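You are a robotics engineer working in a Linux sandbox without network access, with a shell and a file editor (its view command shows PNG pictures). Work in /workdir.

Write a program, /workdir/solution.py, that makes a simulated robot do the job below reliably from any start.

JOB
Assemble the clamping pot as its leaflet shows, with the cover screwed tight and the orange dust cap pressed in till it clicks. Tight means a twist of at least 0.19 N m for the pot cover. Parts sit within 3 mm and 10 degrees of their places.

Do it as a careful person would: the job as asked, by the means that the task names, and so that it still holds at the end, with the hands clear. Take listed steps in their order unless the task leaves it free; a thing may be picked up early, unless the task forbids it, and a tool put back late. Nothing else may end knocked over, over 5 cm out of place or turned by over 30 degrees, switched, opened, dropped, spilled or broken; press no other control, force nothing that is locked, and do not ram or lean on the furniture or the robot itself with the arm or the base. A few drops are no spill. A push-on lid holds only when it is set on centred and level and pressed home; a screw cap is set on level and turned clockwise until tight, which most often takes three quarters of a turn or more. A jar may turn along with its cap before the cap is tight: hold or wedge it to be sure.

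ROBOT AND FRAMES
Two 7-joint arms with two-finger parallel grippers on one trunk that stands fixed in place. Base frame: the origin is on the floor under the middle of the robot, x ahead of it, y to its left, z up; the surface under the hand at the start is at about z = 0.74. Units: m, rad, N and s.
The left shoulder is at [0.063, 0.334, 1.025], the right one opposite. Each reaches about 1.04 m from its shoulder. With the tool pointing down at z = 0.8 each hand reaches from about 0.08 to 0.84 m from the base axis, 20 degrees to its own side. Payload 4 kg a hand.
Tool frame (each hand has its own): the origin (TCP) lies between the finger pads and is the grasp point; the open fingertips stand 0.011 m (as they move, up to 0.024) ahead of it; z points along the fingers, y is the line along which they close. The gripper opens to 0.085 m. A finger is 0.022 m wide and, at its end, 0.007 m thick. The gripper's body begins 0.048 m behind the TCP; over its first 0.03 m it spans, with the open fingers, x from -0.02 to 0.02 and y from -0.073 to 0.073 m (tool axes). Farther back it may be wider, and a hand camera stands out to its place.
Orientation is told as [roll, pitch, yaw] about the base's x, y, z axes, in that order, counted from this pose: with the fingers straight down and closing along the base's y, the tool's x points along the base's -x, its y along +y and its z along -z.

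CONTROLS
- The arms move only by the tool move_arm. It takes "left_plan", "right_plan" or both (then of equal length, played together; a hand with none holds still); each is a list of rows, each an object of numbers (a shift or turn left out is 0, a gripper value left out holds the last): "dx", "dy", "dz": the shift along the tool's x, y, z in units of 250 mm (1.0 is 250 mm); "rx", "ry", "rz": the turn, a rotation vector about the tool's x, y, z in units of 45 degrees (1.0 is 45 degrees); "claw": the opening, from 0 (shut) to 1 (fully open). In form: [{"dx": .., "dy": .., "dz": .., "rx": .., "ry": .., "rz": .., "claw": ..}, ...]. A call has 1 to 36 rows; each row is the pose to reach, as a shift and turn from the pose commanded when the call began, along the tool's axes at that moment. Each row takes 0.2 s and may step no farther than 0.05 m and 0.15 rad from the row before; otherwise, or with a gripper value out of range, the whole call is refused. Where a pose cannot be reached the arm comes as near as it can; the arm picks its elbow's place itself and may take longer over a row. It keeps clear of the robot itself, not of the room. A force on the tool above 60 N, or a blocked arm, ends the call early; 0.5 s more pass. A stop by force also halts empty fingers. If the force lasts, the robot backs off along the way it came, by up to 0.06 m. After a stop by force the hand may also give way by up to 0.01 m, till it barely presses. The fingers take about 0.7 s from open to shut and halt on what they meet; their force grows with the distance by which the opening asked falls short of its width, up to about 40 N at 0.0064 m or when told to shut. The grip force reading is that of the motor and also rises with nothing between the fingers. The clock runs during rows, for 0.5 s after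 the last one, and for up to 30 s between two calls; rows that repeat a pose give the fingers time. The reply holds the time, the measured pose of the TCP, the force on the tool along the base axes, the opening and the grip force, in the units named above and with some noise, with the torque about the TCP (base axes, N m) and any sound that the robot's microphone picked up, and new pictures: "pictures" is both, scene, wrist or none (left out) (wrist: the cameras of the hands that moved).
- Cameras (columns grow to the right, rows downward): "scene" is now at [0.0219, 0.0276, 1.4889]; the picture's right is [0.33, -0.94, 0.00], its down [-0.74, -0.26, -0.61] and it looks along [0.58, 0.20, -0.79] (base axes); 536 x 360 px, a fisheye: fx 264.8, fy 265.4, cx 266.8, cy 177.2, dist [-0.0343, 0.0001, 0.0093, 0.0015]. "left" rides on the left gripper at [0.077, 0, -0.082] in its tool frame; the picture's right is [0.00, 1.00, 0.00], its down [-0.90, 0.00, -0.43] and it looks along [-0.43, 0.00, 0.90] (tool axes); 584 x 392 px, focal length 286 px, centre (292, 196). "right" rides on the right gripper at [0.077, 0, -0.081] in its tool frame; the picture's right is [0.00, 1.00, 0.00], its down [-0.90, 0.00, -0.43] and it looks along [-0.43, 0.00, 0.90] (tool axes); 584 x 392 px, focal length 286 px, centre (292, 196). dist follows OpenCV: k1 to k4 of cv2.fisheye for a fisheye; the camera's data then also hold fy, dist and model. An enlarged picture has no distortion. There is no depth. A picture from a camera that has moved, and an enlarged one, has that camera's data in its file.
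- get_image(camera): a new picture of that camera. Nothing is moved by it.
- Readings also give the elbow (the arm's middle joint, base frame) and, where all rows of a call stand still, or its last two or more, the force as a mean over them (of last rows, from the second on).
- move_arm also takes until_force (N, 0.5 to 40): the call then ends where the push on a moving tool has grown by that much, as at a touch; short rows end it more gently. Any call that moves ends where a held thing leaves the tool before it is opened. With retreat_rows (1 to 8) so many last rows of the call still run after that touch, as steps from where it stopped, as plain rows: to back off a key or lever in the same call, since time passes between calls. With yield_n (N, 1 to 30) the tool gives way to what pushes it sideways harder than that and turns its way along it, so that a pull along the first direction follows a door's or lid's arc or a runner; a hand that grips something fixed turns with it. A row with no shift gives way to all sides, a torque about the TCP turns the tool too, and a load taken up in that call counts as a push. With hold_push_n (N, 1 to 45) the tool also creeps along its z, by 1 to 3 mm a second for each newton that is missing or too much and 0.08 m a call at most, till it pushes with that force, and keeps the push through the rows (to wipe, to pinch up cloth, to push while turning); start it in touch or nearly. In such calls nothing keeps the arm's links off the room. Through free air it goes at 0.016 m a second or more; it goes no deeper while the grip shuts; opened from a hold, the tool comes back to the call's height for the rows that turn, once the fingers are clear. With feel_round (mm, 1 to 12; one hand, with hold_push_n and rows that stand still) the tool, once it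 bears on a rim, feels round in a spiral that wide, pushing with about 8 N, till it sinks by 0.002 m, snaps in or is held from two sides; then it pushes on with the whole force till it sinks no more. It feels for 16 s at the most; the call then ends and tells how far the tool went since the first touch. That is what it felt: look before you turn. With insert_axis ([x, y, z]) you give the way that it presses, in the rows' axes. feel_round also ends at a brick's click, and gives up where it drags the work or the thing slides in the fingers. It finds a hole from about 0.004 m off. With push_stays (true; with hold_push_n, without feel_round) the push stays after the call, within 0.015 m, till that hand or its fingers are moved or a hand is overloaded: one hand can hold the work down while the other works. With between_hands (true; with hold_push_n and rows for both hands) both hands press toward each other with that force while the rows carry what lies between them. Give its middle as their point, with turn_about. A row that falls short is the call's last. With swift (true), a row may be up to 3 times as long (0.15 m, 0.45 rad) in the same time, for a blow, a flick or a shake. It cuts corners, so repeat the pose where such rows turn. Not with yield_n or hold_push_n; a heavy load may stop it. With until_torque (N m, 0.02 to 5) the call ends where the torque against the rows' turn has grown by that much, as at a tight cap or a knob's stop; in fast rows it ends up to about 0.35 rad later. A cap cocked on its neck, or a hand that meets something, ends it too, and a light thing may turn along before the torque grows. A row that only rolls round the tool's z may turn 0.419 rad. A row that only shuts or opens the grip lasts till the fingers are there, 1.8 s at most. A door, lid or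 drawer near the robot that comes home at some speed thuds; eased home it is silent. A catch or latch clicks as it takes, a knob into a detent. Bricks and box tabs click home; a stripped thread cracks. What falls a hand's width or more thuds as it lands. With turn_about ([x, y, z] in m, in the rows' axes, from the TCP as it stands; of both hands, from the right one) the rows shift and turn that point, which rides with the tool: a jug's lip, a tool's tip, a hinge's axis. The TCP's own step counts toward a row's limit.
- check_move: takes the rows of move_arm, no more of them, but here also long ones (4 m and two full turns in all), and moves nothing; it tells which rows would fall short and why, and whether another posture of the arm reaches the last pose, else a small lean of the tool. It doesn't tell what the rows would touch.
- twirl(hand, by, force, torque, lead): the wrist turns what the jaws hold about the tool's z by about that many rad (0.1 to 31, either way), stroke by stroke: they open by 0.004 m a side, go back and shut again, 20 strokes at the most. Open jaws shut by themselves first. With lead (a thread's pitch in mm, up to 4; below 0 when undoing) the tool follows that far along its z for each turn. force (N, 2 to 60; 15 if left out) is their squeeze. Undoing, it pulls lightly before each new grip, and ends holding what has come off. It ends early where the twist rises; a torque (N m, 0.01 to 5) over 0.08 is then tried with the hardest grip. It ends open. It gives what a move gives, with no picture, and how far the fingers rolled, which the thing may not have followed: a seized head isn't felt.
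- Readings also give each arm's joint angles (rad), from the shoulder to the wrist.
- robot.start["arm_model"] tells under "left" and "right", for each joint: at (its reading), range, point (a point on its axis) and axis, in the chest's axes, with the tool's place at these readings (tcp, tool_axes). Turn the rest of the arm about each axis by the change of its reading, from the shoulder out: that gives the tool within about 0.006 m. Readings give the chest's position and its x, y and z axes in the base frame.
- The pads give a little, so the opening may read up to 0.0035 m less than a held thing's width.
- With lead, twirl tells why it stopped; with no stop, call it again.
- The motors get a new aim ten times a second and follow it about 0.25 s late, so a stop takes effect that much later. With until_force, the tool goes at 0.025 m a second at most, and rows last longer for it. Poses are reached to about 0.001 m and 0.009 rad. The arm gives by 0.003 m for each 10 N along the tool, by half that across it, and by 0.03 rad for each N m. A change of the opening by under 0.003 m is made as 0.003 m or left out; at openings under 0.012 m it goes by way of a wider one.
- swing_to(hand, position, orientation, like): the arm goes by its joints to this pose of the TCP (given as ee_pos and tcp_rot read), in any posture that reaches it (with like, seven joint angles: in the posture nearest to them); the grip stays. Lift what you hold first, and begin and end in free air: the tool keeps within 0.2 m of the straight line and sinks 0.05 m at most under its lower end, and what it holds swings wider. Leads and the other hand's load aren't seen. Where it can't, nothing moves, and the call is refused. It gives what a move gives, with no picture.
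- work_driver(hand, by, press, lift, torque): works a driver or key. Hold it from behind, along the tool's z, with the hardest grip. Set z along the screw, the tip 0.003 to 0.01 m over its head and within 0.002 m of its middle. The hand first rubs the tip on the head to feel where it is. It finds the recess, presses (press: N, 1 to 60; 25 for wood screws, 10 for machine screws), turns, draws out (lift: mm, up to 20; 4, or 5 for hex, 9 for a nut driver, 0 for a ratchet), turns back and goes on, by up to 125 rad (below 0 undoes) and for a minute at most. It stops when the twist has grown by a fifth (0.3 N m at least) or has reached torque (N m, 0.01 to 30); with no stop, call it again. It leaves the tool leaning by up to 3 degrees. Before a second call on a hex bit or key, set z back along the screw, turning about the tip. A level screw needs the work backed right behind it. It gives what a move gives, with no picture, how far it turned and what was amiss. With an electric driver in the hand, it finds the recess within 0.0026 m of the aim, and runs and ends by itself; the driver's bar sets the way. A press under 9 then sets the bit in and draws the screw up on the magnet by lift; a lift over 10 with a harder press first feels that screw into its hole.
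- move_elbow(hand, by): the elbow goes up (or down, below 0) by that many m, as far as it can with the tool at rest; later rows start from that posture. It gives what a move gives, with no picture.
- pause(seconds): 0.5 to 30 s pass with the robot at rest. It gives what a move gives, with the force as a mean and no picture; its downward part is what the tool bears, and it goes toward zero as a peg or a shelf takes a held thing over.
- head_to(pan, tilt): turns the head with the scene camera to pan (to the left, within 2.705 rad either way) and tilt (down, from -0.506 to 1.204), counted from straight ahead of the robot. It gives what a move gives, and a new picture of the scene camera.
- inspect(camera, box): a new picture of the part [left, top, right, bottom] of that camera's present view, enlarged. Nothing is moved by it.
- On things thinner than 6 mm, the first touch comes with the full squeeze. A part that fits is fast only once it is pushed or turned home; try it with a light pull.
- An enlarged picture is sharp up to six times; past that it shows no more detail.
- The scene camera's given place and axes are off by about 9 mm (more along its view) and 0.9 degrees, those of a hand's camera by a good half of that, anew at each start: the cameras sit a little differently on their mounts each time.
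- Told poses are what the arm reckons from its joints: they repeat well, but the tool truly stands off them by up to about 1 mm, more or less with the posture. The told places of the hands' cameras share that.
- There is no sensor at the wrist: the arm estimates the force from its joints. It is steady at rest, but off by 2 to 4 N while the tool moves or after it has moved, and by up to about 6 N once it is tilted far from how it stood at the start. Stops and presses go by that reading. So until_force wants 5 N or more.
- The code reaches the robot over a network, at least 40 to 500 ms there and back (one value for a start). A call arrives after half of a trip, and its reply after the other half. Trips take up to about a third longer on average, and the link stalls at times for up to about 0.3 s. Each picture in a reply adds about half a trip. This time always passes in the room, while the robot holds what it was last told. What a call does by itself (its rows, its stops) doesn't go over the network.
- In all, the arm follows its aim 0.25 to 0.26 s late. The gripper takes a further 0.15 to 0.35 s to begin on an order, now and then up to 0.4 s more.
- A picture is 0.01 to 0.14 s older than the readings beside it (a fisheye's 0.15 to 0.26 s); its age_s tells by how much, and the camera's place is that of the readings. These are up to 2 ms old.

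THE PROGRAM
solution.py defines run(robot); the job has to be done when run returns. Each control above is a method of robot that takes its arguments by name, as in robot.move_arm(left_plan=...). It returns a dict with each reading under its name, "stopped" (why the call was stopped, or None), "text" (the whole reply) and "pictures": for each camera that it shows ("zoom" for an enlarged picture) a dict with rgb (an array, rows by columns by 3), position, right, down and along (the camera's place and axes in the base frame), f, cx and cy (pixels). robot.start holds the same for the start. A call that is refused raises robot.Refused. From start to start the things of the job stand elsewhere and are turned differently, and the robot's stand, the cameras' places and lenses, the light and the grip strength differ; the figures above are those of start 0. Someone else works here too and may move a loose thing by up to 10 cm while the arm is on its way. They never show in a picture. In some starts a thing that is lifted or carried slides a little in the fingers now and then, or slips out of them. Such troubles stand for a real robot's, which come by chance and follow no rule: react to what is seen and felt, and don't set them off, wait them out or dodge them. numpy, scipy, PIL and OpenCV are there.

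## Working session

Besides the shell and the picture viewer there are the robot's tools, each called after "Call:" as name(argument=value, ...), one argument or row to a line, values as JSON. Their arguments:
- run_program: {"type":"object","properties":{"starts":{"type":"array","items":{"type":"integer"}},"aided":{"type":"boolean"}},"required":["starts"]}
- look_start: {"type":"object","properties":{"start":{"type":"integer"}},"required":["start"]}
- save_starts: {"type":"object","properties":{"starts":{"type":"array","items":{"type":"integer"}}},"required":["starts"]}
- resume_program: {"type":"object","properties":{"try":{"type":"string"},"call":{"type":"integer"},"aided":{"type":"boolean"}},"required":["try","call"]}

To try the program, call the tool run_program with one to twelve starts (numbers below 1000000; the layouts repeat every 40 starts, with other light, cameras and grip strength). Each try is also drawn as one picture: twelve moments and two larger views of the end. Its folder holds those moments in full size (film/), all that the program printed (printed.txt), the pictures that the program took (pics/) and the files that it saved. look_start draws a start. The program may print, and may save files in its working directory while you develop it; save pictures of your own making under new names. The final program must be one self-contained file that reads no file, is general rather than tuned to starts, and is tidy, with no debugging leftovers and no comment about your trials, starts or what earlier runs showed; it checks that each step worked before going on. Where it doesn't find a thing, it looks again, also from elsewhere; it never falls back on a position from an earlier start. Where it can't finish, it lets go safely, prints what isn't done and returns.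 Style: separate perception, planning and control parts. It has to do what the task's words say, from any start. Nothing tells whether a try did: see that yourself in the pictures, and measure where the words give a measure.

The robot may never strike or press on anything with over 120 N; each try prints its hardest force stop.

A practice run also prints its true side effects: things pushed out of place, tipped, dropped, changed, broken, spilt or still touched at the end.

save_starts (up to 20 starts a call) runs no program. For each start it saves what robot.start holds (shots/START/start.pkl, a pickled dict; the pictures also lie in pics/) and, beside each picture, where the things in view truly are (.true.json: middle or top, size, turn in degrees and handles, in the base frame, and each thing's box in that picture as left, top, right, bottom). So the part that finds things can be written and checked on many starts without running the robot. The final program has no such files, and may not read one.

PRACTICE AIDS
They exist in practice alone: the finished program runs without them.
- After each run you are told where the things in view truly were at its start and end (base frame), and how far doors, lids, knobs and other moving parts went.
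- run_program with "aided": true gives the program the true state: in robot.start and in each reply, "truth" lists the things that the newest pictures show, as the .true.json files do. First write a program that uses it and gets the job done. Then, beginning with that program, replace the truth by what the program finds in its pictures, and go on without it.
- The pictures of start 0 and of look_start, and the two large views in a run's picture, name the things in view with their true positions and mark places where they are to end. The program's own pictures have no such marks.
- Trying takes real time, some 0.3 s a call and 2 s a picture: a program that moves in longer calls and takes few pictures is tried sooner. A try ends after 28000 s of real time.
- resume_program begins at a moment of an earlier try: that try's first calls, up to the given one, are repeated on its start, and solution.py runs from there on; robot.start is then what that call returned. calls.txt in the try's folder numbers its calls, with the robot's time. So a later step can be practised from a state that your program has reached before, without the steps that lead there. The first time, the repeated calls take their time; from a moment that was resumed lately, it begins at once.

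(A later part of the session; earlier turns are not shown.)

View /workdir/v/a.png

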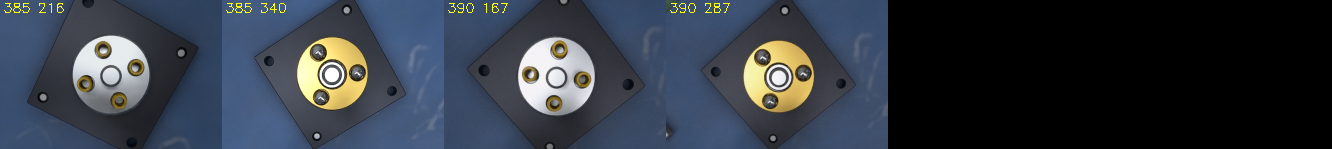

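Call:
run_program(
  starts=[392,393,394,395,396,397,398,399,400,401,402,403],
)

```text
start 392: the program ran to its end; ended at 674 s after 329 calls; force stops 0; side effects: none; picture: runs/087_start392/film.png
truly, at the start (base frame, m): die spring middle [0.586, 0.006, 0.759], turned -165.0 degrees; die spring middle [0.58, 0.281, 0.751], turned -81.0 degrees; die spring middle [0.68, -0.002, 0.759], turned 77.0 degrees; pot piston middle [0.54, 0.135, 0.756], turned -179.0 degrees; ball cage middle [0.52, 0.247, 0.753], turned -162.0 degrees; steel ball middle [0.734, 0.108, 0.746], turned -176.0 degrees; steel ball middle [0.645, 0.002, 0.754], turned -26.0 degrees; steel ball middle [0.452, 0.182, 0.754], turned 1.0 degrees; pot cover middle [0.587, -0.295, 0.783], turned 25.0 degrees; dust cap middle [0.447, -0.223, 0.759], turned 98.0 degrees; clamping pot base middle [0.6, -0.08, 0.772], turned -90.0 degrees; pot kit board middle [0.57, -0.08, 0.75], turned -90.0 degrees; sliding jaw middle [0.66, 0.428, 0.751], turned 92.0 degrees; clamping knob middle [0.747, 0.408, 0.758], turned -90.0 degrees; fixed jaw middle [0.66, 0.492, 0.751], turned 92.0 degrees; towel middle [0.846, 0.145, 0.759], its own corners [[0.829, 0.136, 0.741], [0.787, 0.061, 0.752], [0.896, 0.06, 0.741], [0.931, 0.263, 0.741]], 25% lying open
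truly, at the end (base frame, m): die spring middle [0.615, -0.065, 0.772], turned -95.0 degrees; die spring middle [0.615, -0.095, 0.772], turned -122.0 degrees; die spring middle [0.585, -0.064, 0.772], turned 66.0 degrees; pot piston middle [0.6, -0.08, 0.791], turned -179.0 degrees; ball cage middle [0.601, -0.08, 0.799], turned 151.0 degrees; steel ball middle [0.59, -0.063, 0.804], turned 124.0 degrees; steel ball middle [0.621, -0.08, 0.804], turned -23.0 degrees; steel ball middle [0.591, -0.098, 0.804], turned -3.0 degrees; pot cover middle [0.6, -0.08, 0.795], turned 25.0 degrees; dust cap middle [0.6, -0.08, 0.834], turned 98.0 degrees; fixed jaw middle [0.66, 0.492, 0.751], turned 92.0 degrees
Done: find the base on its board.
Done: put the four springs into the base.
Done: put the piston on the post.
Done: put the cage on the piston.
Done: put the three balls into the cage.
Done: screw the cover tight.
Done: press the dust cap in.

start 393: the program ran to its end; ended at 815 s after 374 calls; force stops 0; side effects: none; picture: runs/087_start393/film.png
truly, at the start (base frame, m): die spring middle [0.746, 0.198, 0.759], turned -128.0 degrees; die spring middle [0.623, 0.314, 0.751], turned -164.0 degrees; die spring middle [0.782, 0.233, 0.751], turned 33.0 degrees; die spring middle [0.686, 0.33, 0.746], turned 176.0 degrees; pot piston middle [0.552, 0.311, 0.756], turned 14.0 degrees; ball cage middle [0.506, 0.112, 0.753], turned 83.0 degrees; steel ball middle [0.73, 0.132, 0.754], turned -25.0 degrees; steel ball middle [0.604, 0.221, 0.754], turned -44.0 degrees; steel ball middle [0.562, 0.212, 0.754], turned 63.0 degrees; pot cover middle [0.686, -0.255, 0.783], turned -5.0 degrees; dust cap middle [0.612, -0.144, 0.759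], turned 140.0 degrees; sliding jaw middle [0.71, 0.478, 0.751], turned 92.0 degrees; fixed jaw middle [0.71, 0.542, 0.751], turned 92.0 degrees; pot kit board middle [0.62, -0.03, 0.75], turned -90.0 degrees; clamping pot base middle [0.65, -0.03, 0.772], turned -90.0 degrees; clamping knob middle [0.797, 0.458, 0.758], turned -90.0 degrees
truly, at the end (base frame, m): die spring middle [0.665, -0.015, 0.772], turned -77.0 degrees; die spring middle [0.635, -0.045, 0.772], turned -125.0 degrees; die spring middle [0.635, -0.015, 0.772], turned 4.0 degrees; die spring middle [0.665, -0.045, 0.772], turned 106.0 degrees; pot piston middle [0.65, -0.03, 0.791], turned -86.0 degrees; ball cage middle [0.65, -0.031, 0.799], turned 29.0 degrees; steel ball middle [0.639, -0.013, 0.804], turned -35.0 degrees; steel ball middle [0.669, -0.031, 0.804], turned -77.0 degrees; steel ball middle [0.639, -0.048, 0.804], turned 62.0 degrees; pot cover middle [0.65, -0.03, 0.795], turned -5.0 degrees; dust cap middle [0.65, -0.03, 0.834], turned 141.0 degrees
Done: find the base on its board.
Done: put the four springs into the base.
Done: put the piston on the post.
Setback: the cage is no longer where it was
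Done: put the cage on the piston.
Done: put the three balls into the cage.
Done: screw the cover tight.
Done: press the dust cap in.

start 394: the program ran to its end; ended at 576 s after 274 calls; force stops 0; side effects: none; picture: runs/087_start394/film.png
truly, at the start (base frame, m): die spring middle [0.667, 0.113, 0.759], turned -58.0 degrees; die spring middle [0.588, 0.03, 0.759], turned 128.0 degrees; die spring middle [0.5, -0.009, 0.759], turned -178.0 degrees; die spring middle [0.734, 0.282, 0.751], turned -123.0 degrees; pot piston middle [0.609, 0.252, 0.756], turned -155.0 degrees; ball cage middle [0.761, 0.206, 0.753], turned -22.0 degrees; steel ball middle [0.553, 0.06, 0.754], turned -84.0 degrees; steel ball middle [0.531, 0.236, 0.754], turned 135.0 degrees; steel ball middle [0.696, 0.402, 0.746], turned 0.0 degrees; pot cover middle [0.649, -0.368, 0.783], turned 47.0 degrees; dust cap middle [0.528, -0.229, 0.759], turned -139.0 degrees; pot kit board middle [0.62, -0.08, 0.75], turned -90.0 degrees; clamping pot base middle [0.65, -0.08, 0.772], turned -90.0 degrees; sliding jaw middle [0.71, 0.428, 0.751], turned 92.0 degrees; fixed jaw middle [0.71, 0.492, 0.751], turned 92.0 degrees; clamping knob middle [0.797, 0.408, 0.758], turned -90.0 degrees
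truly, at the end (base frame, m): die spring middle [0.635, -0.096, 0.772], turned -59.0 degrees; die spring middle [0.665, -0.065, 0.772], turned 138.0 degrees; die spring middle [0.635, -0.066, 0.772], turned 102.0 degrees; die spring middle [0.665, -0.095, 0.772], turned -163.0 degrees; pot piston middle [0.65, -0.08, 0.791], turned -103.0 degrees; ball cage middle [0.65, -0.08, 0.799], turned -90.0 degrees; steel ball middle [0.64, -0.063, 0.804], turned -86.0 degrees; steel ball middle [0.64, -0.098, 0.804], turned 146.0 degrees; steel ball middle [0.696, 0.402, 0.746], turned 0.0 degrees; pot cover middle [0.649, -0.368, 0.783], turned 47.0 degrees; dust cap middle [0.528, -0.229, 0.759], turned -139.0 degrees
Done: find the base on its board.
Done: put the four springs into the base.
Done: put the piston on the post.
Done: put the cage on the piston.
Not done: put the three balls into the cage; screw the cover tight; press the dust cap in (no loose ball is to be found).

start 395: the program ran to its end; ended at 871 s after 416 calls; force stops 0; side effects: none; picture: runs/087_start395/film.png
truly, at the start (base frame, m): die spring middle [0.739, 0.139, 0.759], turned 126.0 degrees; die spring middle [0.604, 0.145, 0.759], turned 14.0 degrees; die spring middle [0.731, 0.108, 0.759], turned 54.0 degrees; die spring middle [0.739, 0.227, 0.759], turned -65.0 degrees; pot piston middle [0.654, 0.251, 0.756], turned 8.0 degrees; ball cage middle [0.55, 0.028, 0.753], turned -103.0 degrees; steel ball middle [0.779, 0.184, 0.746], turned 95.0 degrees; steel ball middle [0.768, 0.22, 0.754], turned -47.0 degrees; steel ball middle [0.561, 0.244, 0.754], turned -52.0 degrees; pot cover middle [0.665, -0.209, 0.783], turned 23.0 degrees; dust cap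 middle [0.451, -0.179, 0.754], turned 105.0 degrees; clamping pot base middle [0.65, -0.08, 0.772], turned -90.0 degrees; pot kit board middle [0.62, -0.08, 0.75], turned -90.0 degrees; leaflet middle [0.893, -0.291, 0.873], turned -87.0 degrees; sliding jaw middle [0.71, 0.428, 0.751], turned 92.0 degrees
truly, at the end (base frame, m): die spring middle [0.636, -0.095, 0.772], turned -175.0 degrees; die spring middle [0.635, -0.065, 0.772], turned -6.0 degrees; die spring middle [0.665, -0.065, 0.772], turned 91.0 degrees; die spring middle [0.665, -0.096, 0.772], turned -96.0 degrees; pot piston middle [0.65, -0.08, 0.791], turned 58.0 degrees; ball cage middle [0.65, -0.079, 0.799], turned -90.0 degrees; steel ball middle [0.671, -0.079, 0.804], turned 84.0 degrees; steel ball middle [0.641, -0.097, 0.804], turned -99.0 degrees; steel ball middle [0.641, -0.062, 0.804], turned -41.0 degrees; pot cover middle [0.65, -0.08, 0.795], turned 23.0 degrees; dust cap middle [0.65, -0.08, 0.834], turned 166.0 degrees
Done: find the base on its board.
Done: put the four springs into the base.
Done: put the piston on the post.
Done: put the cage on the piston.
Setback: the fingers closed to 2 mm on the ball
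Done: put the three balls into the cage.
Done: screw the cover tight.
Done: press the dust cap in.

start 396: the program ran to its end; ended at 739 s after 346 calls; force stops 0; side effects: none; picture: runs/087_start396/film.png
truly, at the start (base frame, m): die spring middle [0.444, 0.188, 0.759], turned -44.0 degrees; die spring middle [0.501, 0.044, 0.759], turned 41.0 degrees; die spring middle [0.577, -0.018, 0.759], turned -67.0 degrees; die spring middle [0.417, -0.011, 0.759], turned -120.0 degrees; pot piston middle [0.414, 0.1, 0.756], turned 159.0 degrees; ball cage middle [0.663, 0.037, 0.753], turned -21.0 degrees; steel ball middle [0.449, -0.002, 0.754], turned -55.0 degrees; steel ball middle [0.686, -0.047, 0.746], turned -27.0 degrees; steel ball middle [0.667, 0.025, 0.765], turned -144.0 degrees; pot cover middle [0.61, -0.257, 0.783], turned -71.0 degrees; dust cap middle [0.5, -0.238, 0.759], turned 173.0 degrees; clamping pot base middle [0.55, -0.13, 0.772], turned -90.0 degrees; pot kit board middle [0.52, -0.13, 0.75], turned -90.0 degrees; leaflet middle [0.801, -0.297, 0.873], turned -92.0 degrees; sliding jaw middle [0.61, 0.378, 0.751], turned 92.0 degrees
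truly, at the end (base frame, m): die spring middle [0.565, -0.146, 0.772], turned -64.0 degrees; die spring middle [0.535, -0.145, 0.772], turned -58.0 degrees; die spring middle [0.565, -0.115, 0.772], turned -97.0 degrees; die spring middle [0.535, -0.116, 0.772], turned -118.0 degrees; pot piston middle [0.55, -0.13, 0.791], turned 158.0 degrees; ball cage middle [0.549, -0.131, 0.799], turned -90.0 degrees; steel ball middle [0.54, -0.114, 0.804], turned -34.0 degrees; steel ball middle [0.54, -0.148, 0.804], turned -144.0 degrees; pot cover middle [0.55, -0.13, 0.795], turned -71.0 degrees; dust cap middle [0.55, -0.13, 0.834], turned 174.0 degrees; fixed jaw middle [0.61, 0.442, 0.751], turned 92.0 degrees; sliding jaw middle [0.61, 0.378, 0.751], turned 92.0 degrees
Done: find the base on its board.
Done: put the four springs into the base.
Done: put the piston on the post.
Done: put the cage on the piston.
Done: put the three balls into the cage.
Done: screw the cover tight.
Done: press the dust cap in.

start 397: the program ran to its end; ended at 814 s after 352 calls; force stops 0; side effects: none; picture: runs/087_start397/film.png
truly, at the start (base frame, m): die spring middle [0.622, -0.043, 0.759], turned -71.0 degrees; die spring middle [0.462, -0.058, 0.759], turned -61.0 degrees; die spring middle [0.533, -0.047, 0.759], turned 63.0 degrees; die spring middle [0.579, -0.013, 0.759], turned -75.0 degrees; pot piston middle [0.514, 0.155, 0.756], turned 26.0 degrees; ball cage middle [0.472, 0.04, 0.753], turned -122.0 degrees; steel ball middle [0.531, 0.224, 0.746], turned -67.0 degrees; steel ball middle [0.631, 0.146, 0.766], turned 126.0 degrees; steel ball middle [0.695, 0.132, 0.754], turned -177.0 degrees; pot cover middle [0.584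, -0.255, 0.783], turned -40.0 degrees; dust cap middle [0.646, -0.4, 0.759], turned 103.0 degrees; clamping pot base middle [0.6, -0.13, 0.772], turned -90.0 degrees; pot kit board middle [0.57, -0.13, 0.75], turned -90.0 degrees; sliding jaw middle [0.66, 0.378, 0.751], turned 92.0 degrees; fixed jaw middle [0.66, 0.442, 0.751], turned 92.0 degrees; clamping knob middle [0.747, 0.358, 0.758], turned -90.0 degrees
truly, at the end (base frame, m): die spring middle [0.615, -0.115, 0.772], turned -64.0 degrees; die spring middle [0.616, -0.145, 0.772], turned -131.0 degrees; die spring middle [0.586, -0.115, 0.772], turned -7.0 degrees; die spring middle [0.585, -0.145, 0.772], turned -66.0 degrees; pot piston middle [0.6, -0.13, 0.791], turned 21.0 degrees; ball cage middle [0.6, -0.13, 0.799], turned -90.0 degrees; steel ball middle [0.591, -0.147, 0.804], turned -36.0 degrees; steel ball middle [0.591, -0.112, 0.804], turned 126.0 degrees; steel ball middle [0.621, -0.13, 0.804], turned 168.0 degrees; pot cover middle [0.6, -0.13, 0.795], turned -40.0 degrees; dust cap middle [0.6, -0.13, 0.835], turned 113.0 degrees; fixed jaw middle [0.66, 0.442, 0.751], turned 92.0 degrees
Done: find the base on its board.
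Done: put the four springs into the base.
Setback: the part slipped out of the fingers
Done: put the piston on the post.
Done: put the cage on the piston.
Done: put the three balls into the cage.
Done: screw the cover tight.
Done: press the dust cap in.

start 398: the program ran to its end; ended at 722 s after 307 calls; force stops 0; side effects: none; picture: runs/087_start398/film.png
truly, at the start (base frame, m): die spring middle [0.607, 0.242, 0.759], turned 33.0 degrees; die spring middle [0.655, 0.118, 0.759], turned -2.0 degrees; die spring middle [0.572, 0.206, 0.759], turned 7.0 degrees; die spring middle [0.509, 0.13, 0.759], turned 26.0 degrees; pot piston middle [0.643, 0.042, 0.756], turned 96.0 degrees; ball cage middle [0.456, 0.046, 0.753], turned 57.0 degrees; steel ball middle [0.548, 0.019, 0.754], turned 84.0 degrees; steel ball middle [0.633, 0.203, 0.754], turned -93.0 degrees; steel ball middle [0.621, 0.16, 0.754], turned 139.0 degrees; pot cover middle [0.584, -0.367, 0.783], turned 2.0 degrees; dust cap middle [0.543, -0.257, 0.759], turned -91.0 degrees; clamping pot base middle [0.55, -0.08, 0.772], turned -90.0 degrees; sliding jaw middle [0.61, 0.428, 0.751], turned 92.0 degrees; pot kit board middle [0.52, -0.08, 0.75], turned -90.0 degrees; clamping knob middle [0.697, 0.408, 0.758], turned -90.0 degrees; fixed jaw middle [0.61, 0.492, 0.751], turned 92.0 degrees
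truly, at the end (base frame, m): die spring middle [0.565, -0.096, 0.772], turned 3.0 degrees; die spring middle [0.535, -0.065, 0.772], turned -23.0 degrees; die spring middle [0.535, -0.095, 0.772], turned 37.0 degrees; die spring middle [0.565, -0.065, 0.772], turned 85.0 degrees; pot piston middle [0.55, -0.08, 0.791], turned 95.0 degrees; ball cage middle [0.55, -0.081, 0.799], turned 29.0 degrees; steel ball middle [0.54, -0.064, 0.804], turned 85.0 degrees; steel ball middle [0.57, -0.081, 0.804], turned -104.0 degrees; steel ball middle [0.54, -0.098, 0.804], turned 120.0 degrees; pot cover middle [0.55, -0.08, 0.795], turned 2.0 degrees; dust cap middle [0.55, -0.08, 0.835], turned -92.0 degrees; fixed jaw middle [0.61, 0.492, 0.751], turned 92.0 degrees; sliding jaw middle [0.61, 0.428, 0.751], turned 92.0 degrees
Done: find the base on its board.
Done: put the four springs into the base.
Done: put the piston on the post.
Done: put the cage on the piston.
Done: put the three balls into the cage.
Done: screw the cover tight.
Done: press the dust cap in.

start 399: the program ran to its end; ended at 658 s after 319 calls; force stops 0; side effects: none; picture: runs/087_start399/film.png
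truly, at the start (base frame, m): die spring middle [0.572, 0.224, 0.751], turned -154.0 degrees; die spring middle [0.596, -0.05, 0.759], turned -118.0 degrees; die spring middle [0.612, 0.23, 0.751], turned -47.0 degrees; die spring middle [0.578, 0.179, 0.759], turned -175.0 degrees; pot piston middle [0.742, 0.217, 0.755], turned -62.0 degrees; ball cage middle [0.525, -0.011, 0.753], turned 134.0 degrees; steel ball middle [0.551, 0.124, 0.754], turned -59.0 degrees; steel ball middle [0.704, 0.05, 0.766], turned -50.0 degrees; steel ball middle [0.727, -0.024, 0.754], turned -22.0 degrees; pot cover middle [0.572, -0.389, 0.783], turned -163.0 degrees; dust cap middle [0.691, -0.355, 0.759], turned 130.0 degrees; clamping pot base middle [0.65, -0.13, 0.772], turned -90.0 degrees; pot kit board middle [0.62, -0.13, 0.75], turned -90.0 degrees; sliding jaw middle [0.71, 0.378, 0.751], turned 92.0 degrees; fixed jaw middle [0.71, 0.442, 0.751], turned 92.0 degrees; clamping knob middle [0.797, 0.358, 0.758], turned -90.0 degrees
truly, at the end (base frame, m): die spring middle [0.635, -0.145, 0.772], turned -163.0 degrees; die spring middle [0.665, -0.115, 0.772], turned -108.0 degrees; die spring middle [0.665, -0.144, 0.772], turned -148.0 degrees; die spring middle [0.635, -0.115, 0.772], turned 105.0 degrees; pot piston middle [0.65, -0.13, 0.791], turned -151.0 degrees; ball cage middle [0.651, -0.13, 0.799], turned 150.0 degrees; steel ball middle [0.64, -0.148, 0.804], turned -61.0 degrees; steel ball middle [0.64, -0.113, 0.804], turned -140.0 degrees; steel ball middle [0.67, -0.131, 0.804], turned -29.0 degrees; pot cover middle [0.65, -0.13, 0.795], turned -153.0 degrees; dust cap middle [0.65, -0.13, 0.834], turned 130.0 degrees
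Done: find the base on its board.
Done: put the four springs into the base.
Done: put the piston on the post.
Done: put the cage on the piston.
Done: put the three balls into the cage.
Done: screw the cover tight.
Done: press the dust cap in.

start 400: the program ran to its end; ended at 896 s after 373 calls; force stops 0; side effects: none; picture: runs/087_start400/film.png
truly, at the start (base frame, m): die spring middle [0.501, 0.261, 0.759], turned -99.0 degrees; die spring middle [0.666, 0.214, 0.759], turned -38.0 degrees; die spring middle [0.74, 0.195, 0.759], turned -88.0 degrees; die spring middle [0.723, 0.244, 0.759], turned -19.0 degrees; pot piston middle [0.58, 0.169, 0.756], turned 136.0 degrees; ball cage middle [0.736, 0.13, 0.753], turned 54.0 degrees; steel ball middle [0.672, 0.334, 0.754], turned -143.0 degrees; steel ball middle [0.792, 0.302, 0.746], turned 29.0 degrees; steel ball middle [0.547, 0.278, 0.754], turned 48.0 degrees; pot cover middle [0.633, -0.203, 0.783], turned -130.0 degrees; dust cap middle [0.518, -0.163, 0.759], turned 125.0 degrees; clamping pot base middle [0.65, 0.02, 0.772], turned -90.0 degrees; pot kit board middle [0.62, 0.02, 0.75], turned -90.0 degrees
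truly, at the end (base frame, m): die spring middle [0.666, 0.005, 0.772], turned -130.0 degrees; die spring middle [0.635, 0.035, 0.772], turned -68.0 degrees; die spring middle [0.665, 0.035, 0.772], turned -38.0 degrees; die spring middle [0.635, 0.005, 0.772], turned -129.0 degrees; pot piston middle [0.65, 0.02, 0.791], turned 129.0 degrees; ball cage middle [0.651, 0.019, 0.799], turned 29.0 degrees; steel ball middle [0.64, 0.002, 0.804], turned -141.0 degrees; steel ball middle [0.671, 0.019, 0.804], turned 8.0 degrees; steel ball middle [0.64, 0.037, 0.804], turned 166.0 degrees; pot cover middle [0.65, 0.02, 0.795], turned -135.0 degrees; dust cap middle [0.65, 0.02, 0.834], turned 125.0 degrees
Done: find the base on its board.
Done: put the four springs into the base.
Setback: the part slipped out of the fingers
Setback: the part slipped out of the fingers
Done: put the piston on the post.
Done: put the cage on the piston.
Done: put the three balls into the cage.
Setback: the part slipped out of the fingers
Done: screw the cover tight.
Done: press the dust cap in.

start 401: the program ran to its end; ended at 774 s after 322 calls; force stops 0; side effects: none; picture: runs/087_start401/film.png
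truly, at the start (base frame, m): die spring middle [0.722, 0.129, 0.759], turned 50.0 degrees; die spring middle [0.639, 0.112, 0.759], turned 59.0 degrees; die spring middle [0.725, 0.076, 0.759], turned -101.0 degrees; die spring middle [0.642, 0.166, 0.751], turned 20.0 degrees; pot piston middle [0.742, 0.007, 0.756], turned 71.0 degrees; ball cage middle [0.597, -0.07, 0.753], turned 96.0 degrees; steel ball middle [0.654, -0.054, 0.754], turned 168.0 degrees; steel ball middle [0.521, -0.031, 0.754], turned -51.0 degrees; pot cover middle [0.481, -0.351, 0.783], turned 53.0 degrees; dust cap middle [0.597, -0.308, 0.761], turned 47.0 degrees; clamping pot base middle [0.65, -0.18, 0.772], turned -90.0 degrees; pot kit board middle [0.62, -0.18, 0.75], turned -90.0 degrees
truly, at the end (base frame, m): die spring middle [0.635, -0.195, 0.772], turned 50.0 degrees; die spring middle [0.635, -0.165, 0.772], turned 61.0 degrees; die spring middle [0.665, -0.165, 0.772], turned -62.0 degrees; die spring middle [0.665, -0.195, 0.772], turned -60.0 degrees; pot piston middle [0.651, -0.18, 0.791], turned 70.0 degrees; ball cage middle [0.651, -0.18, 0.799], turned 29.0 degrees; steel ball middle [0.641, -0.162, 0.804], turned 158.0 degrees; steel ball middle [0.641, -0.197, 0.804], turned -43.0 degrees; pot cover middle [0.65, -0.18, 0.795], turned 53.0 degrees; dust cap middle [0.65, -0.18, 0.834], turned 57.0 degrees
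Done: find the base on its board.
Done: put the four springs into the base.
Done: put the piston on the post.
Done: put the cage on the piston.
Done: put the three balls into the cage.
Done: screw the cover tight.
Done: press the dust cap in.

start 402: the program ran to its end; ended at 724 s after 342 calls; force stops 0; side effects: none; picture: runs/087_start402/film.png
truly, at the start (base frame, m): die spring middle [0.554, 0.154, 0.759], turned -91.0 degrees; die spring middle [0.727, 0.029, 0.759], turned 148.0 degrees; die spring middle [0.618, 0.047, 0.759], turned 123.0 degrees; die spring middle [0.614, 0.169, 0.751], turned -81.0 degrees; pot piston middle [0.501, -0.047, 0.756], turned 159.0 degrees; ball cage middle [0.701, 0.177, 0.75], turned -90.0 degrees; steel ball middle [0.697, -0.082, 0.754], turned -31.0 degrees; steel ball middle [0.763, 0.063, 0.754], turned -84.0 degrees; steel ball middle [0.721, 0.102, 0.754], turned -31.0 degrees; pot cover middle [0.726, -0.438, 0.783], turned 161.0 degrees; dust cap middle [0.554, -0.282, 0.759], turned -17.0 degrees; clamping pot base middle [0.65, -0.18, 0.772], turned -90.0 degrees; pot kit board middle [0.62, -0.18, 0.75], turned -90.0 degrees; sliding jaw middle [0.71, 0.328, 0.751], turned 92.0 degrees; fixed jaw middle [0.71, 0.392, 0.751], turned 92.0 degrees; clamping knob middle [0.797, 0.308, 0.758], turned -90.0 degrees
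truly, at the end (base frame, m): die spring middle [0.635, -0.195, 0.772], turned -81.0 degrees; die spring middle [0.665, -0.165, 0.772], turned 177.0 degrees; die spring middle [0.635, -0.165, 0.772], turned 83.0 degrees; die spring middle [0.665, -0.195, 0.772], turned -180.0 degrees; pot piston middle [0.65, -0.18, 0.791], turned 158.0 degrees; ball cage middle [0.651, -0.18, 0.799], turned 150.0 degrees; steel ball middle [0.64, -0.163, 0.804], turned -58.0 degrees; steel ball middle [0.64, -0.198, 0.804], turned -103.0 degrees; steel ball middle [0.671, -0.18, 0.804], turned -30.0 degrees; pot cover middle [0.65, -0.18, 0.795], turned 161.0 degrees; dust cap middle [0.65, -0.18, 0.835], turned -27.0 degrees
Done: find the base on its board.
Done: put the four springs into the base.
Done: put the piston on the post.
Done: put the cage on the piston.
Done: put the three balls into the cage.
Done: screw the cover tight.
Done: press the dust cap in.

start 403: the program ran to its end; ended at 690 s after 337 calls; force stops 0; side effects: none; picture: runs/087_start403/film.png
truly, at the start (base frame, m): die spring middle [0.615, 0.218, 0.751], turned -34.0 degrees; die spring middle [0.695, 0.074, 0.759], turned -116.0 degrees; die spring middle [0.558, -0.045, 0.759], turned 50.0 degrees; die spring middle [0.681, -0.052, 0.759], turned 170.0 degrees; pot piston middle [0.528, 0.145, 0.756], turned 103.0 degrees; ball cage middle [0.711, 0.208, 0.752], turned 109.0 degrees; steel ball middle [0.582, 0.181, 0.754], turned -174.0 degrees; steel ball middle [0.477, -0.024, 0.754], turned 120.0 degrees; steel ball middle [0.683, -0.018, 0.754], turned -61.0 degrees; pot cover middle [0.644, -0.407, 0.783], turned -11.0 degrees; dust cap middle [0.562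, -0.381, 0.759], turned 123.0 degrees; clamping pot base middle [0.6, -0.13, 0.772], turned -90.0 degrees; pot kit board middle [0.57, -0.13, 0.75], turned -90.0 degrees; sliding jaw middle [0.66, 0.378, 0.751], turned 92.0 degrees; clamping knob middle [0.747, 0.358, 0.758], turned -90.0 degrees; fixed jaw middle [0.66, 0.442, 0.751], turned 92.0 degrees
truly, at the end (base frame, m): die spring middle [0.615, -0.146, 0.772], turned -63.0 degrees; die spring middle [0.585, -0.145, 0.772], turned -104.0 degrees; die spring middle [0.616, -0.115, 0.772], turned 59.0 degrees; die spring middle [0.585, -0.115, 0.772], turned 110.0 degrees; pot piston middle [0.6, -0.13, 0.791], turned 93.0 degrees; ball cage middle [0.6, -0.13, 0.799], turned 31.0 degrees; steel ball middle [0.59, -0.148, 0.804], turned -151.0 degrees; steel ball middle [0.589, -0.113, 0.804], turned 120.0 degrees; steel ball middle [0.62, -0.13, 0.804], turned -60.0 degrees; pot cover middle [0.6, -0.13, 0.795], turned 0.0 degrees; dust cap middle [0.6, -0.13, 0.834], turned 133.0 degrees; fixed jaw middle [0.66, 0.442, 0.751], turned 92.0 degrees
Done: find the base on its board.
Done: put the four springs into the base.
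Done: put the piston on the post.
Done: put the cage on the piston.
Done: put the three balls into the cage.
Done: screw the cover tight.
Done: press the dust cap in.
```

```bash
cd /workdir && md5sum solution.py /tmp/final_v5.py && ls runs | tail -15 && wc -l src/*.py solution.py
```

```text
4aa7f2f845db1e4c188c51fd1a965204  solution.py
4aa7f2f845db1e4c188c51fd1a965204  /tmp/final_v5.py
086_start389
086_start390
086_start391
087_start392
087_start393
087_start394
087_start395
087_start396
087_start397
087_start398
087_start399
087_start400
087_start401
087_start402
087_start403
     7 src/00_header.py
   105 src/10_geometry.py
   187 src/15_kit.py
   263 src/20_vision.py
   447 src/25_finding.py
   475 src/30_planning.py
   150 src/40_control.py
   478 src/50_job.py
  2133 solution.py
  4245 total
```

```bash
cd /workdir && cat src/50_job.py
```

```text
# ======================================================================================
# The job
# ======================================================================================

# Where the hands' cameras look for parts, in the base's axes: first over the board, then round it.
NEAR_SPOTS = [(0.06, -0.2), (-0.11, -0.2), (-0.03, 0.0), (-0.11, 0.23), (0.07, 0.23)]
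FAR_SPOTS = [(0.17, 0.2), (0.05, 0.4), (-0.12, 0.4), (-0.2, 0.2), (-0.2, -0.1), (-0.05, -0.36), (0.12, -0.05)]
# Where they look, from low down and in which direction, for a ball that has rolled under something.
LOW_SPOTS = [(0.19, 0.24, 0), (0.19, 0.17, 0.3), (0.2, 0.3, -0.5), (0.2, 0.1, 0.5), (0.2, 0.22, 0.4), (0.22, 0.37, 0)]
SAFE_HEIGHT = TABLE_TOP + 0.09
TIGHT_TORQUE = 0.35


class Job:
    """Assembles the pot step by step, checking each step by touch and by eye."""

    def __init__(self, robot):
        self.robot = robot
        self.arms = [Arm(robot, "right"), Arm(robot, "left")]
        self.arm, self.bench = self.arms[0], None
        self.load, self.pot_unchecked = None, False

    # ---- Getting about

    def use(self, arm):
        """Makes an arm the working one; the other goes out of the way."""
        if arm is not self.arm:
            self.withdraw()
            self.arm = arm

    def withdraw(self):
        if not self.arm.parked:
            if self.bench:
                self.travel(self.arm.rest, FULL_OPENING)
            self.arm.park()

    def outline(self, width):
        """Points on the working hand and on what it holds."""
        points = hand_points(round(width, 3), round(width, 3))
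        return points if self.load is None else np.vstack([points, self.load.pose.apply(self.load.part.surface)])

    def travel(self, goal, width=None):
        """Takes the working hand to a pose over the top of everything known."""
        arm, solids = self.arm, self.bench.solids()
        points = np.vstack([self.outline(arm.width), self.outline(width or arm.width)])
        step, above = (0.025, 0.012) if self.load or gap(arm.aim.p, goal.p) < 0.1 else (0.038, 0.05)
        arm.follow(plan_route(arm.reach, solids, arm.aim, goal, points, step, above), width)

    # ---- Looking

    def view(self, point, field, distance, yaw=None, slant=0.25, pitch=0.25):
        """Takes the working hand's camera over a point and returns its picture."""
        yaw = self.arm.reach.azimuth(point) + np.pi if yaw is None else yaw
        tool = plan_view(self.arm, self.bench.solids(), point, distance, yaw, slant, pitch)
        if tool is None:
            raise Setback(f"the {self.arm.side} camera can't be brought over {np.round(point, 2)}")
        self.travel(tool, FULL_OPENING)
        return self.arm.look(point, field)

    def nearest_arm(self, point):
        return min(self.arms, key=lambda arm: gap(arm.reach.shoulder, point) + 0.04 * arm.parked)

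    def survey(self, point):
        """Takes a wide look at the loose parts round a point."""
        self.use(self.nearest_arm(point))
        view = self.view(np.r_[point[:2], BOARD_TOP], 0.40, 0.35, yaw=np.pi)
        self.bench.update(view)
        return view

    def look_down(self, point, part):
        """Takes a close look from above; returns it with the parts of a kind that it shows.

        Where looks from straight above came to nothing, it looks aslant.
        """
        aslant = 0.15 * min(self.bench.blanks_at(point), 2)
        view = self.view(point, 0.18, 0.2 + part.half_height, pitch=0.25 - aslant)
        fresh = self.bench.update(view, point[2] - part.half_height)
        return view, sorted((seen for seen in fresh if seen.part is part), key=lambda seen: gap(seen.pose.p, point))

    def look_under(self, point, yaw):
        """Looks from low down for a ball that is hidden from above, and returns it or None."""
        plan = plan_low_view(self.arms, self.bench.solids(), point, yaw)
        if plan is None:
            return None
        self.use(plan[0])
        self.travel(plan[1], FULL_OPENING)
        seen = find_tucked_ball(self.arm.look(point, 0.2), self.bench, point)
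        return seen and find_tucked_ball(self.arm.look(seen.pose.p, 0.09), self.bench, seen.pose.p)

    def search(self, part):
        """The loose parts of a kind, looked for all over the bench if none is known."""
        base = self.bench.base
        spots = [base.apply([*spot, 0]) for spot in NEAR_SPOTS + FAR_SPOTS]
        low_spots = [(base.apply([x, y, 0]), base.yaw + yaw) for x, y, yaw in LOW_SPOTS if part is BALL]
        while not any(seen.part is part for seen in self.bench.loose):
            if spots:
                with suppress(Setback):
                    self.survey(spots.pop(0))
            elif low_spots:
                self.uncover(*low_spots.pop(0))
            else:
                raise Unfinished(f"no loose {part.name} is to be found")
        return [seen for seen in self.bench.loose if seen.part is part]

    # ---- Getting ready

    def prepare(self):
        """Finds the board, sets both hands' cameras right on the base and looks over the parts."""
        for arm in self.arms:
            arm.park()
        for pan, tilt in [(-0.1, 0.85), (0.3, 0.85), (-0.5, 0.85), (0.0, 0.6), (0.0, 1.1), (0.8, 0.8), (-0.9, 0.8)]:
            picture = self.robot.head_to(pan=pan, tilt=tilt)["pictures"]["scene"]
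            scene = View(picture, colour_gains(picture["rgb"]))
            rough = find_board(scene)
            if rough:
                break
        else:
            raise Unfinished("the board is not to be found")
        self.bench = Bench(rough, find_leaflet(scene, rough))
        bases, views = [], []
        for arm in self.arms:
            bases.append(self.attempt(lambda: self.calibrate(arm)))
            self.bench.base = Pose(bases[0].p, self.bench.base.R)
            arm.offset = bases[-1].p - bases[0].p
            arm.aim = arm.pose
            for spot in NEAR_SPOTS:
                if (spot[1] > 0) == (arm.side == "left"):
                    views.append(self.attempt(lambda: self.survey(self.bench.base.apply([*spot, 0]))))
        self.bench.base, _ = fit_pose(views, BOARD, self.bench.base, [0, 0, 0, 0, 0, 0.03], 6 * MM)

    def calibrate(self, arm):
        """Corrects an arm's camera and returns where that arm finds the base."""
        self.use(arm)
        arm.skew, views, poses = Pose(), [], []
        boss = self.bench.base.p + UP * 22 * MM
        arm.gains = arm.gains * gains_by_board(self.view(boss, 0.4, 0.28), self.bench.base)
        for field, distance, twist, slant, pitch in [(0.3, 0.28, 0, 0.25, 0.25), (0.2, 0.2, 0, 0.25, 0.25),
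                                                     (0.18, 0.19, -1.9, 0.45, 0), (0.18, 0.18, 0, 0.45, 0),
                                                     (0.18, 0.19, 1.9, 0.45, 0)]:
            view = self.view(boss, field, distance, arm.reach.azimuth(boss) + np.pi + twist, slant, pitch)
            pose = find_base(view, self.bench.base)
            if pose:
                boss = boss if views else view.along_ray(pose.p + UP * 22 * MM, boss[2])
                views.append(view)
                poses.append(pose)
        if len(views) < 4:
            raise Setback("the base is not seen clearly")
        arm.skew, base, quality = calibrate(views, poses)
        if quality < 0.6:
            raise Setback("the views of the base disagree")
        return base

    # ---- Moving one part

    def bring(self, part, seat):
        """Makes one move towards a loose part's being in a seat."""
        known = sorted(self.search(part), key=lambda seen: (seen.lies, gap(seen.pose.p, seat.p)))
        moves = (plan_next_move(self.bench, self.arms, seen, seat) for seen in known)
        move = next(filter(None, moves), None)
        seen = move.seen if move and move.seen.part is part else known[0]
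        self.use(move.arm if move else self.nearest_arm(seen.pose.p))
        from_above, found = self.look_down(seen.pose.p, part)
        if not found:
            self.bench.loose = [other for other in self.bench.loose if other is not seen]
            self.bench.blanks.append(seen.pose.p)
            self.survey(seen.pose.p)
            raise Setback(f"the {part.name} is no longer where it was")
        if gap(found[0].pose.p, seen.pose.p) > 0.03:
            from_above, found = self.look_down(found[0].pose.p, part)
        seen = found[0] if found else seen
        self.bench.clutter = find_clutter(from_above, self.bench, seen)
        move = self.close_in(seen, seat, from_above)
        if move.opening:
            self.take(move)
            self.put(move)
        else:
            self.push(move)

    def close_in(self, seen, seat, from_above):
        """Hovers over the part to be moved next until a look from there confirms the plan."""
        move = None
        for _ in range(4):
            move = move or plan_next_move(self.bench, self.arms, seen, seat)
            if move is None and self.bench.clutter:
                self.bench.clutter = []
                continue
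            if move is None:
                raise Setback(f"there is no way to take the {seen.part.name}")
            if move.arm is not self.arm:
                self.use(move.arm)
                from_above = self.view(move.seen.pose.p, 0.18, 0.2 + move.seen.part.half_height)
            part, points = move.seen.part, hand_points(move.opening, move.opening)
            self.travel(raised_clear(self.bench.solids(), move.pick, points, 0.02, 0.04), move.opening)
            close_up = self.arm.look(move.seen.pose.p + UP * 0.6 * part.half_height, 0.045 + 3 * part.radius)
            measured = measure(from_above, close_up, self.bench, move.seen)
            half_hidden = self.bench.misses_like(move.pick) > 1 and gap(measured.pose.p, move.seen.pose.p) < 2 * MM
            if measured.quality < (0.1 if half_hidden else 0.35):
                self.bench.misses.append(move.pick)
                raise Setback(f"the {part.name} doesn't look as it did from above")
            move.seen.pose = measured.pose
            earlier, move = move, move.replan()
            move = move and move._replace(final=earlier.final)
            if move and angle_between(move.pick.R, earlier.pick.R) < 0.4 and gap(move.pick.p, earlier.pick.p) < 0.012:
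                return move
        raise Setback(f"no steady plan to take the {seen.part.name}")

    def uncover(self, point, yaw):
        """If a ball lies under a fold of cloth near a point, sweeps it out with the fold and lays that back."""
        seen = self.look_under(point, yaw)
        plan = seen and plan_uncovering(self.bench, self.arms, seen.pose.p, yaw)
        if not plan:
            return
        arm, (pinch, *way) = plan
        self.use(arm)
        self.travel(pinch.raised(0.06), CLOTH_OPENING)
        with suppress(Setback):
            arm.feel_to(pinch.p[2], 3 * MM, 8)
            arm.shut_slowly()
            for pose in way:
                if arm.play(between(arm.reach, arm.aim, pose, 4 * MM), until_force=12):
                    break
        arm.set_fingers(CLOTH_OPENING / 2)
        arm.rise(0.05)
        if not self.look_down(seen.pose.p - 0.035 * heading(yaw), BALL)[1]:
            raise Setback("the ball doesn't show in front of the cloth")

    def descend(self, move):
        """Brings the fingers, opened for a move, down beside its part."""
        arm, part, tool = self.arm, move.seen.part, move.pick
        above = raised_clear(self.bench.solids(), tool, hand_points(move.opening, part.grip), 8 * MM, 0.008)
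        self.bench.misses.append(move.pick)
        arm.go(above.at_height(arm.aim.p[2]), width=move.opening)
        arm.go(above)
        arm.home_in(above)
        arm.feel_to(tool.p[2], 2 * MM, 7)
        if arm.pose.p[2] > tool.p[2] + 2 * MM:
            raise Setback(f"the fingers met something over the {part.name}")

    def push(self, move):
        """Slowly pushes the part of a move ahead of the shut fingertips."""
        arm = self.arm
        self.descend(move)
        blocked = arm.play(between(arm.reach, arm.aim, move.place, 3 * MM), until_force=10)
        move.seen.pose = move.goal.shifted((arm.pose.p - move.place.p) * [1, 1, 0])
        if blocked:
            raise Setback(f"the {move.seen.part.name} can't be pushed on")
        arm.rise(0.03)

    def take(self, move):
        """Grips the part of a move and lifts it clear."""
        arm, part = self.arm, move.seen.part
        self.descend(move)
        arm.set_fingers(0.0)
        closed_to, held = arm.width, between_pads(arm.pose.inverse() @ move.seen.pose)
        if abs(closed_to - part.grip) > 3 * MM:
            arm.set_fingers(move.opening)
            raise Setback(f"the fingers closed to {closed_to / MM:.0f} mm on the {part.name}")
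        self.bench.remove(move.seen)
        self.bench.misses = []
        self.load = Sighting(part, held)
        self.lift(0.015)

    def lift(self, by):
        """Lifts the load, but lets it go if it holds fast."""
        part = self.load.part
        if self.arm.feel_to(self.arm.aim.p[2] + by, 4 * MM, 12):
            self.let_go()
            raise Setback(f"the {part.name} holds fast")

    def put(self, move):
        """Carries the held part to the goal of a move and lets it go there."""
        part = self.load.part
        self.pot_unchecked |= move.final
        for _ in range(3):
            place = self.hover_over(move.goal, move.place)
            if self.lower_to(place, feel_round=move.final and part is not BALL) or not move.final:
                break
            self.lift(0.012)
        else:
            raise Setback(f"the {part.name} doesn't go into its place")
        self.let_go()

    def hover_over(self, goal, place):
        """Holds the load just over its goal, as it now sits in the fingers; returns where the tool must go."""
        arm, part, solids = self.arm, self.load.part, self.bench.solids()
        place = tool_for(goal, place, self.load.pose, part)
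        self.travel(raised_clear(solids, place, self.outline(part.grip), 0.014, 0.008))
        for _ in range(3):
            if arm.width < part.grip - 4 * MM:
                raise Setback(f"the {part.name} slipped out of the fingers")
            view = arm.look((arm.pose @ self.load.pose).p + UP * 0.5 * part.half_height, 0.035 + 3 * part.radius)
            held, quality = measure_in_hand(view, part, arm.pose, self.load.pose)
            slid = np.linalg.norm(held.p - self.load.pose.p) + 0.02 * angle_between(held.R, self.load.pose.R)
            if quality > 0.35:
                self.load.pose = held
            place = tool_for(goal, place, self.load.pose, part)
            above = raised_clear(solids, place, self.outline(part.grip), 0.008, 0.005)
            if slid < 1.5 * MM or quality <= 0.35:
                break
            self.travel(above.raised(0.003))
        arm.home_in(above)
        return place

    def lower_to(self, place, feel_round):
        """Lowers the load until it rests. Returns whether it got as deep as it should."""
        arm, part, z = self.arm, self.load.part, place.p[2]
        if arm.aim.p[2] > z + 0.02 and not arm.feel_to(z + 0.0125, 3 * MM, 7):
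            arm.home_in(place.raised(0.0125))
        beyond = 0.0 if part is BALL else 3 * MM
        arm.feel_to(z - beyond, 1.2 * MM, 6)
        if arm.pose.p[2] > z + 2.5 * MM and feel_round:
            arm.play([arm.aim] * 2, hold_push_n=8, feel_round=4)
            arm.aim = arm.pose
            arm.feel_to(z - beyond, 1.2 * MM, 6)
        return arm.pose.p[2] < z + 2.5 * MM

    def let_go(self):
        """Opens the fingers a little and draws them off the part."""
        arm, part = self.arm, self.load.part
        self.bench.loose.append(Sighting(part, arm.pose @ self.load.pose))
        self.load = None
        arm.set_fingers(parting_width(part))
        arm.rise(0.03, step=0.006)

    def recover(self):
        """After a setback: puts down what is still held, or looks where it fell, and frees the hand."""
        arm = self.arm
        if self.load and arm.width > self.load.part.grip - 4 * MM:
            held = Sighting(self.load.part, arm.pose @ self.load.pose)
            self.lower_to(self.hover_over(plan_put_down(self.bench, arm, held), arm.aim), feel_round=False)
            self.let_go()
        elif self.load:
            self.load = None
            arm.rise(0.03)
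            self.survey(arm.pose.p)
        elif not arm.parked and arm.aim.p[2] < SAFE_HEIGHT + 0.03:
            arm.rise(0.04)

    def attempt(self, step, tries=4):
        """Runs a step, and runs it again after a setback."""
        for _ in range(tries):
            try:
                return step()
            except Setback as setback:
                reason = str(setback)
                print(f"Setback: {reason}")
                with suppress(Setback):
                    self.recover()
                if isinstance(setback, Cramped) and not self.load:
                    with suppress(Setback):
                        self.withdraw()
        raise Unfinished(reason)

    # ---- The steps of the leaflet

    def empty_seats(self, part, seats):
        """Looks into the pot and returns the seats in which no such part sits as it should."""
        self.bench.fitted = [seen for seen in self.bench.fitted if seen.part is not part]
        view, found = self.look_down(np.mean([seat.p for seat in seats], axis=0), part)
        for seen in found:
            if part is SPRING and not seen.lies:
                seen.pose = centre_on_head(view, seen.pose)
        empty = []
        for seat in seats:
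            sitting = [seen for seen in found if sits_in(seen, seat)]
            if sitting:
                self.bench.note_fitted(sitting[0], seat)
            else:
                empty.append(seat)
        self.pot_unchecked = False
        return empty

    def fit(self, part, seats, drop=0.0):
        """Fills seats with parts of one kind, each let go from `drop` above its seat."""
        empty, pot = list(seats), self.bench.base.p

        def advance():
            in_pot = any(seen.part is part and gap(seen.pose.p, pot) < 0.035 for seen in self.bench.loose)
            if in_pot or self.pot_unchecked:
                empty[:] = self.empty_seats(part, seats)
            if empty:
                self.bring(part, empty[0].raised(drop))

        for _ in range(5 * len(seats) + 4):
            self.attempt(advance, tries=8)
            if not empty:
                return
        raise Unfinished(f"the {part.name} doesn't stay in its place")

    def fit_springs(self):
        self.fit(SPRING, [self.bench.base @ seat for seat in SPRING_SEATS])

    def fit_piston(self):
        self.fit(PISTON, [self.bench.base @ PISTON_SEAT])

    def fit_cage(self):
        self.fit(CAGE, [self.bench.base @ CAGE_SEAT])

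    def fit_balls(self):
        cage = next(seen.pose for seen in self.bench.fitted if seen.part is CAGE)
        self.fit(BALL, [cage @ seat for seat in BALL_SEATS], drop=5 * MM)

    def screw_on_cover(self):
        self.fit(COVER, [self.bench.base @ COVER_SET_ON])
        self.attempt(self.tighten)

    def stand_over(self, tips, width):
        """Brings the upright hand's fingertips to a point on the pot's axis, from above."""
        self.use(min(self.arms, key=lambda arm: max(gap(arm.reach.shoulder, tips), 0.68) + 0.005 * arm.parked))
        tool = Pose(tips + UP * tip_ahead(width), attitude(self.arm.reach.azimuth(tips) + np.pi))
        self.travel(tool.raised(0.025), width + 0.014 * (width > 0))
        self.arm.home_in(tool.raised(0.016))
        self.arm.feel_to(tool.p[2], 2 * MM, 7)

    def height_over(self, part, seat):
        """Draws the hand off a part and looks how high that stands over its seat."""
        self.arm.rise(0.03)
        self.arm.set_fingers(FULL_OPENING)
        return height_over(self.arm.look(seat.p + UP * 0.7 * part.half_height, 0.035 + 3 * part.radius), part, seat)

    def tighten(self):
        """Turns the cover, which is set on, until it is tight; a cocked one is turned back."""
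        seat, tips = self.bench.base @ COVER_SEAT, self.bench.base.apply(COVER_SET_ON.p + UP * 24 * MM)
        self.stand_over(tips, COVER.grip)
        rolled = self.arm.twirl(36.0, TIGHT_TORQUE)
        self.arm.set_fingers(COVER.grip + 0.014)
        height = self.height_over(COVER, seat)
        if rolled is None:
            raise Setback("the cover doesn't get tight")
        if rolled < 4 * np.pi if height is None else height > 2.5 * MM:
            self.stand_over(tips, COVER.grip)
            self.arm.twirl(-rolled - 1.0, 2 * TIGHT_TORQUE)
            self.arm.set_fingers(COVER.grip + 0.014)
            raise Setback("the cover jams before it is down")
        next(seen for seen in self.bench.fitted if seen.part is COVER).pose = seat

    def press_in_cap(self):
        for arm in self.arms:
            arm.heard = ""
        self.fit(CAP, [self.bench.base @ CAP_SET_IN])
        self.attempt(self.press)

    def press(self):
        """Presses the dust cap, which is set in, with the shut fingertips until it clicks."""
        seat = self.bench.base @ CAP_SEAT
        self.stand_over(seat.p + UP * (CAP.half_height + 3 * MM), 0.0)
        self.arm.play(between(self.arm.reach, self.arm.aim, self.arm.aim.raised(-0.022), 0.7 * MM), until_force=22)
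        self.arm.go(self.arm.aim.at_height(self.arm.pose.p[2] + 3 * MM))
        height = self.height_over(CAP, seat)
        if not any("snap" in arm.heard for arm in self.arms) and (height is None or height > 0.6 * MM):
            raise Setback("the dust cap doesn't click in")

    def finish(self):
        """Leaves nothing in the hands, and the hands clear of the work."""
        with suppress(Setback):
            self.recover()
        with suppress(Setback):
            self.withdraw()


def run(robot):
    job = Job(robot)
    steps = [
        ("find the base on its board", job.prepare),
        ("put the four springs into the base", job.fit_springs),
        ("put the piston on the post", job.fit_piston),
        ("put the cage on the piston", job.fit_cage),
        ("put the three balls into the cage", job.fit_balls),
        ("screw the cover tight", job.screw_on_cover),
        ("press the dust cap in", job.press_in_cap),
    ]
    try:
        while steps:
            steps[0][1]()
            print(f"Done: {steps.pop(0)[0]}.")
    except (Unfinished, Setback) as reason:
        print(f"Not done: {'; '.join(name for name, _ in steps)} ({reason}).")
    job.finish()
```

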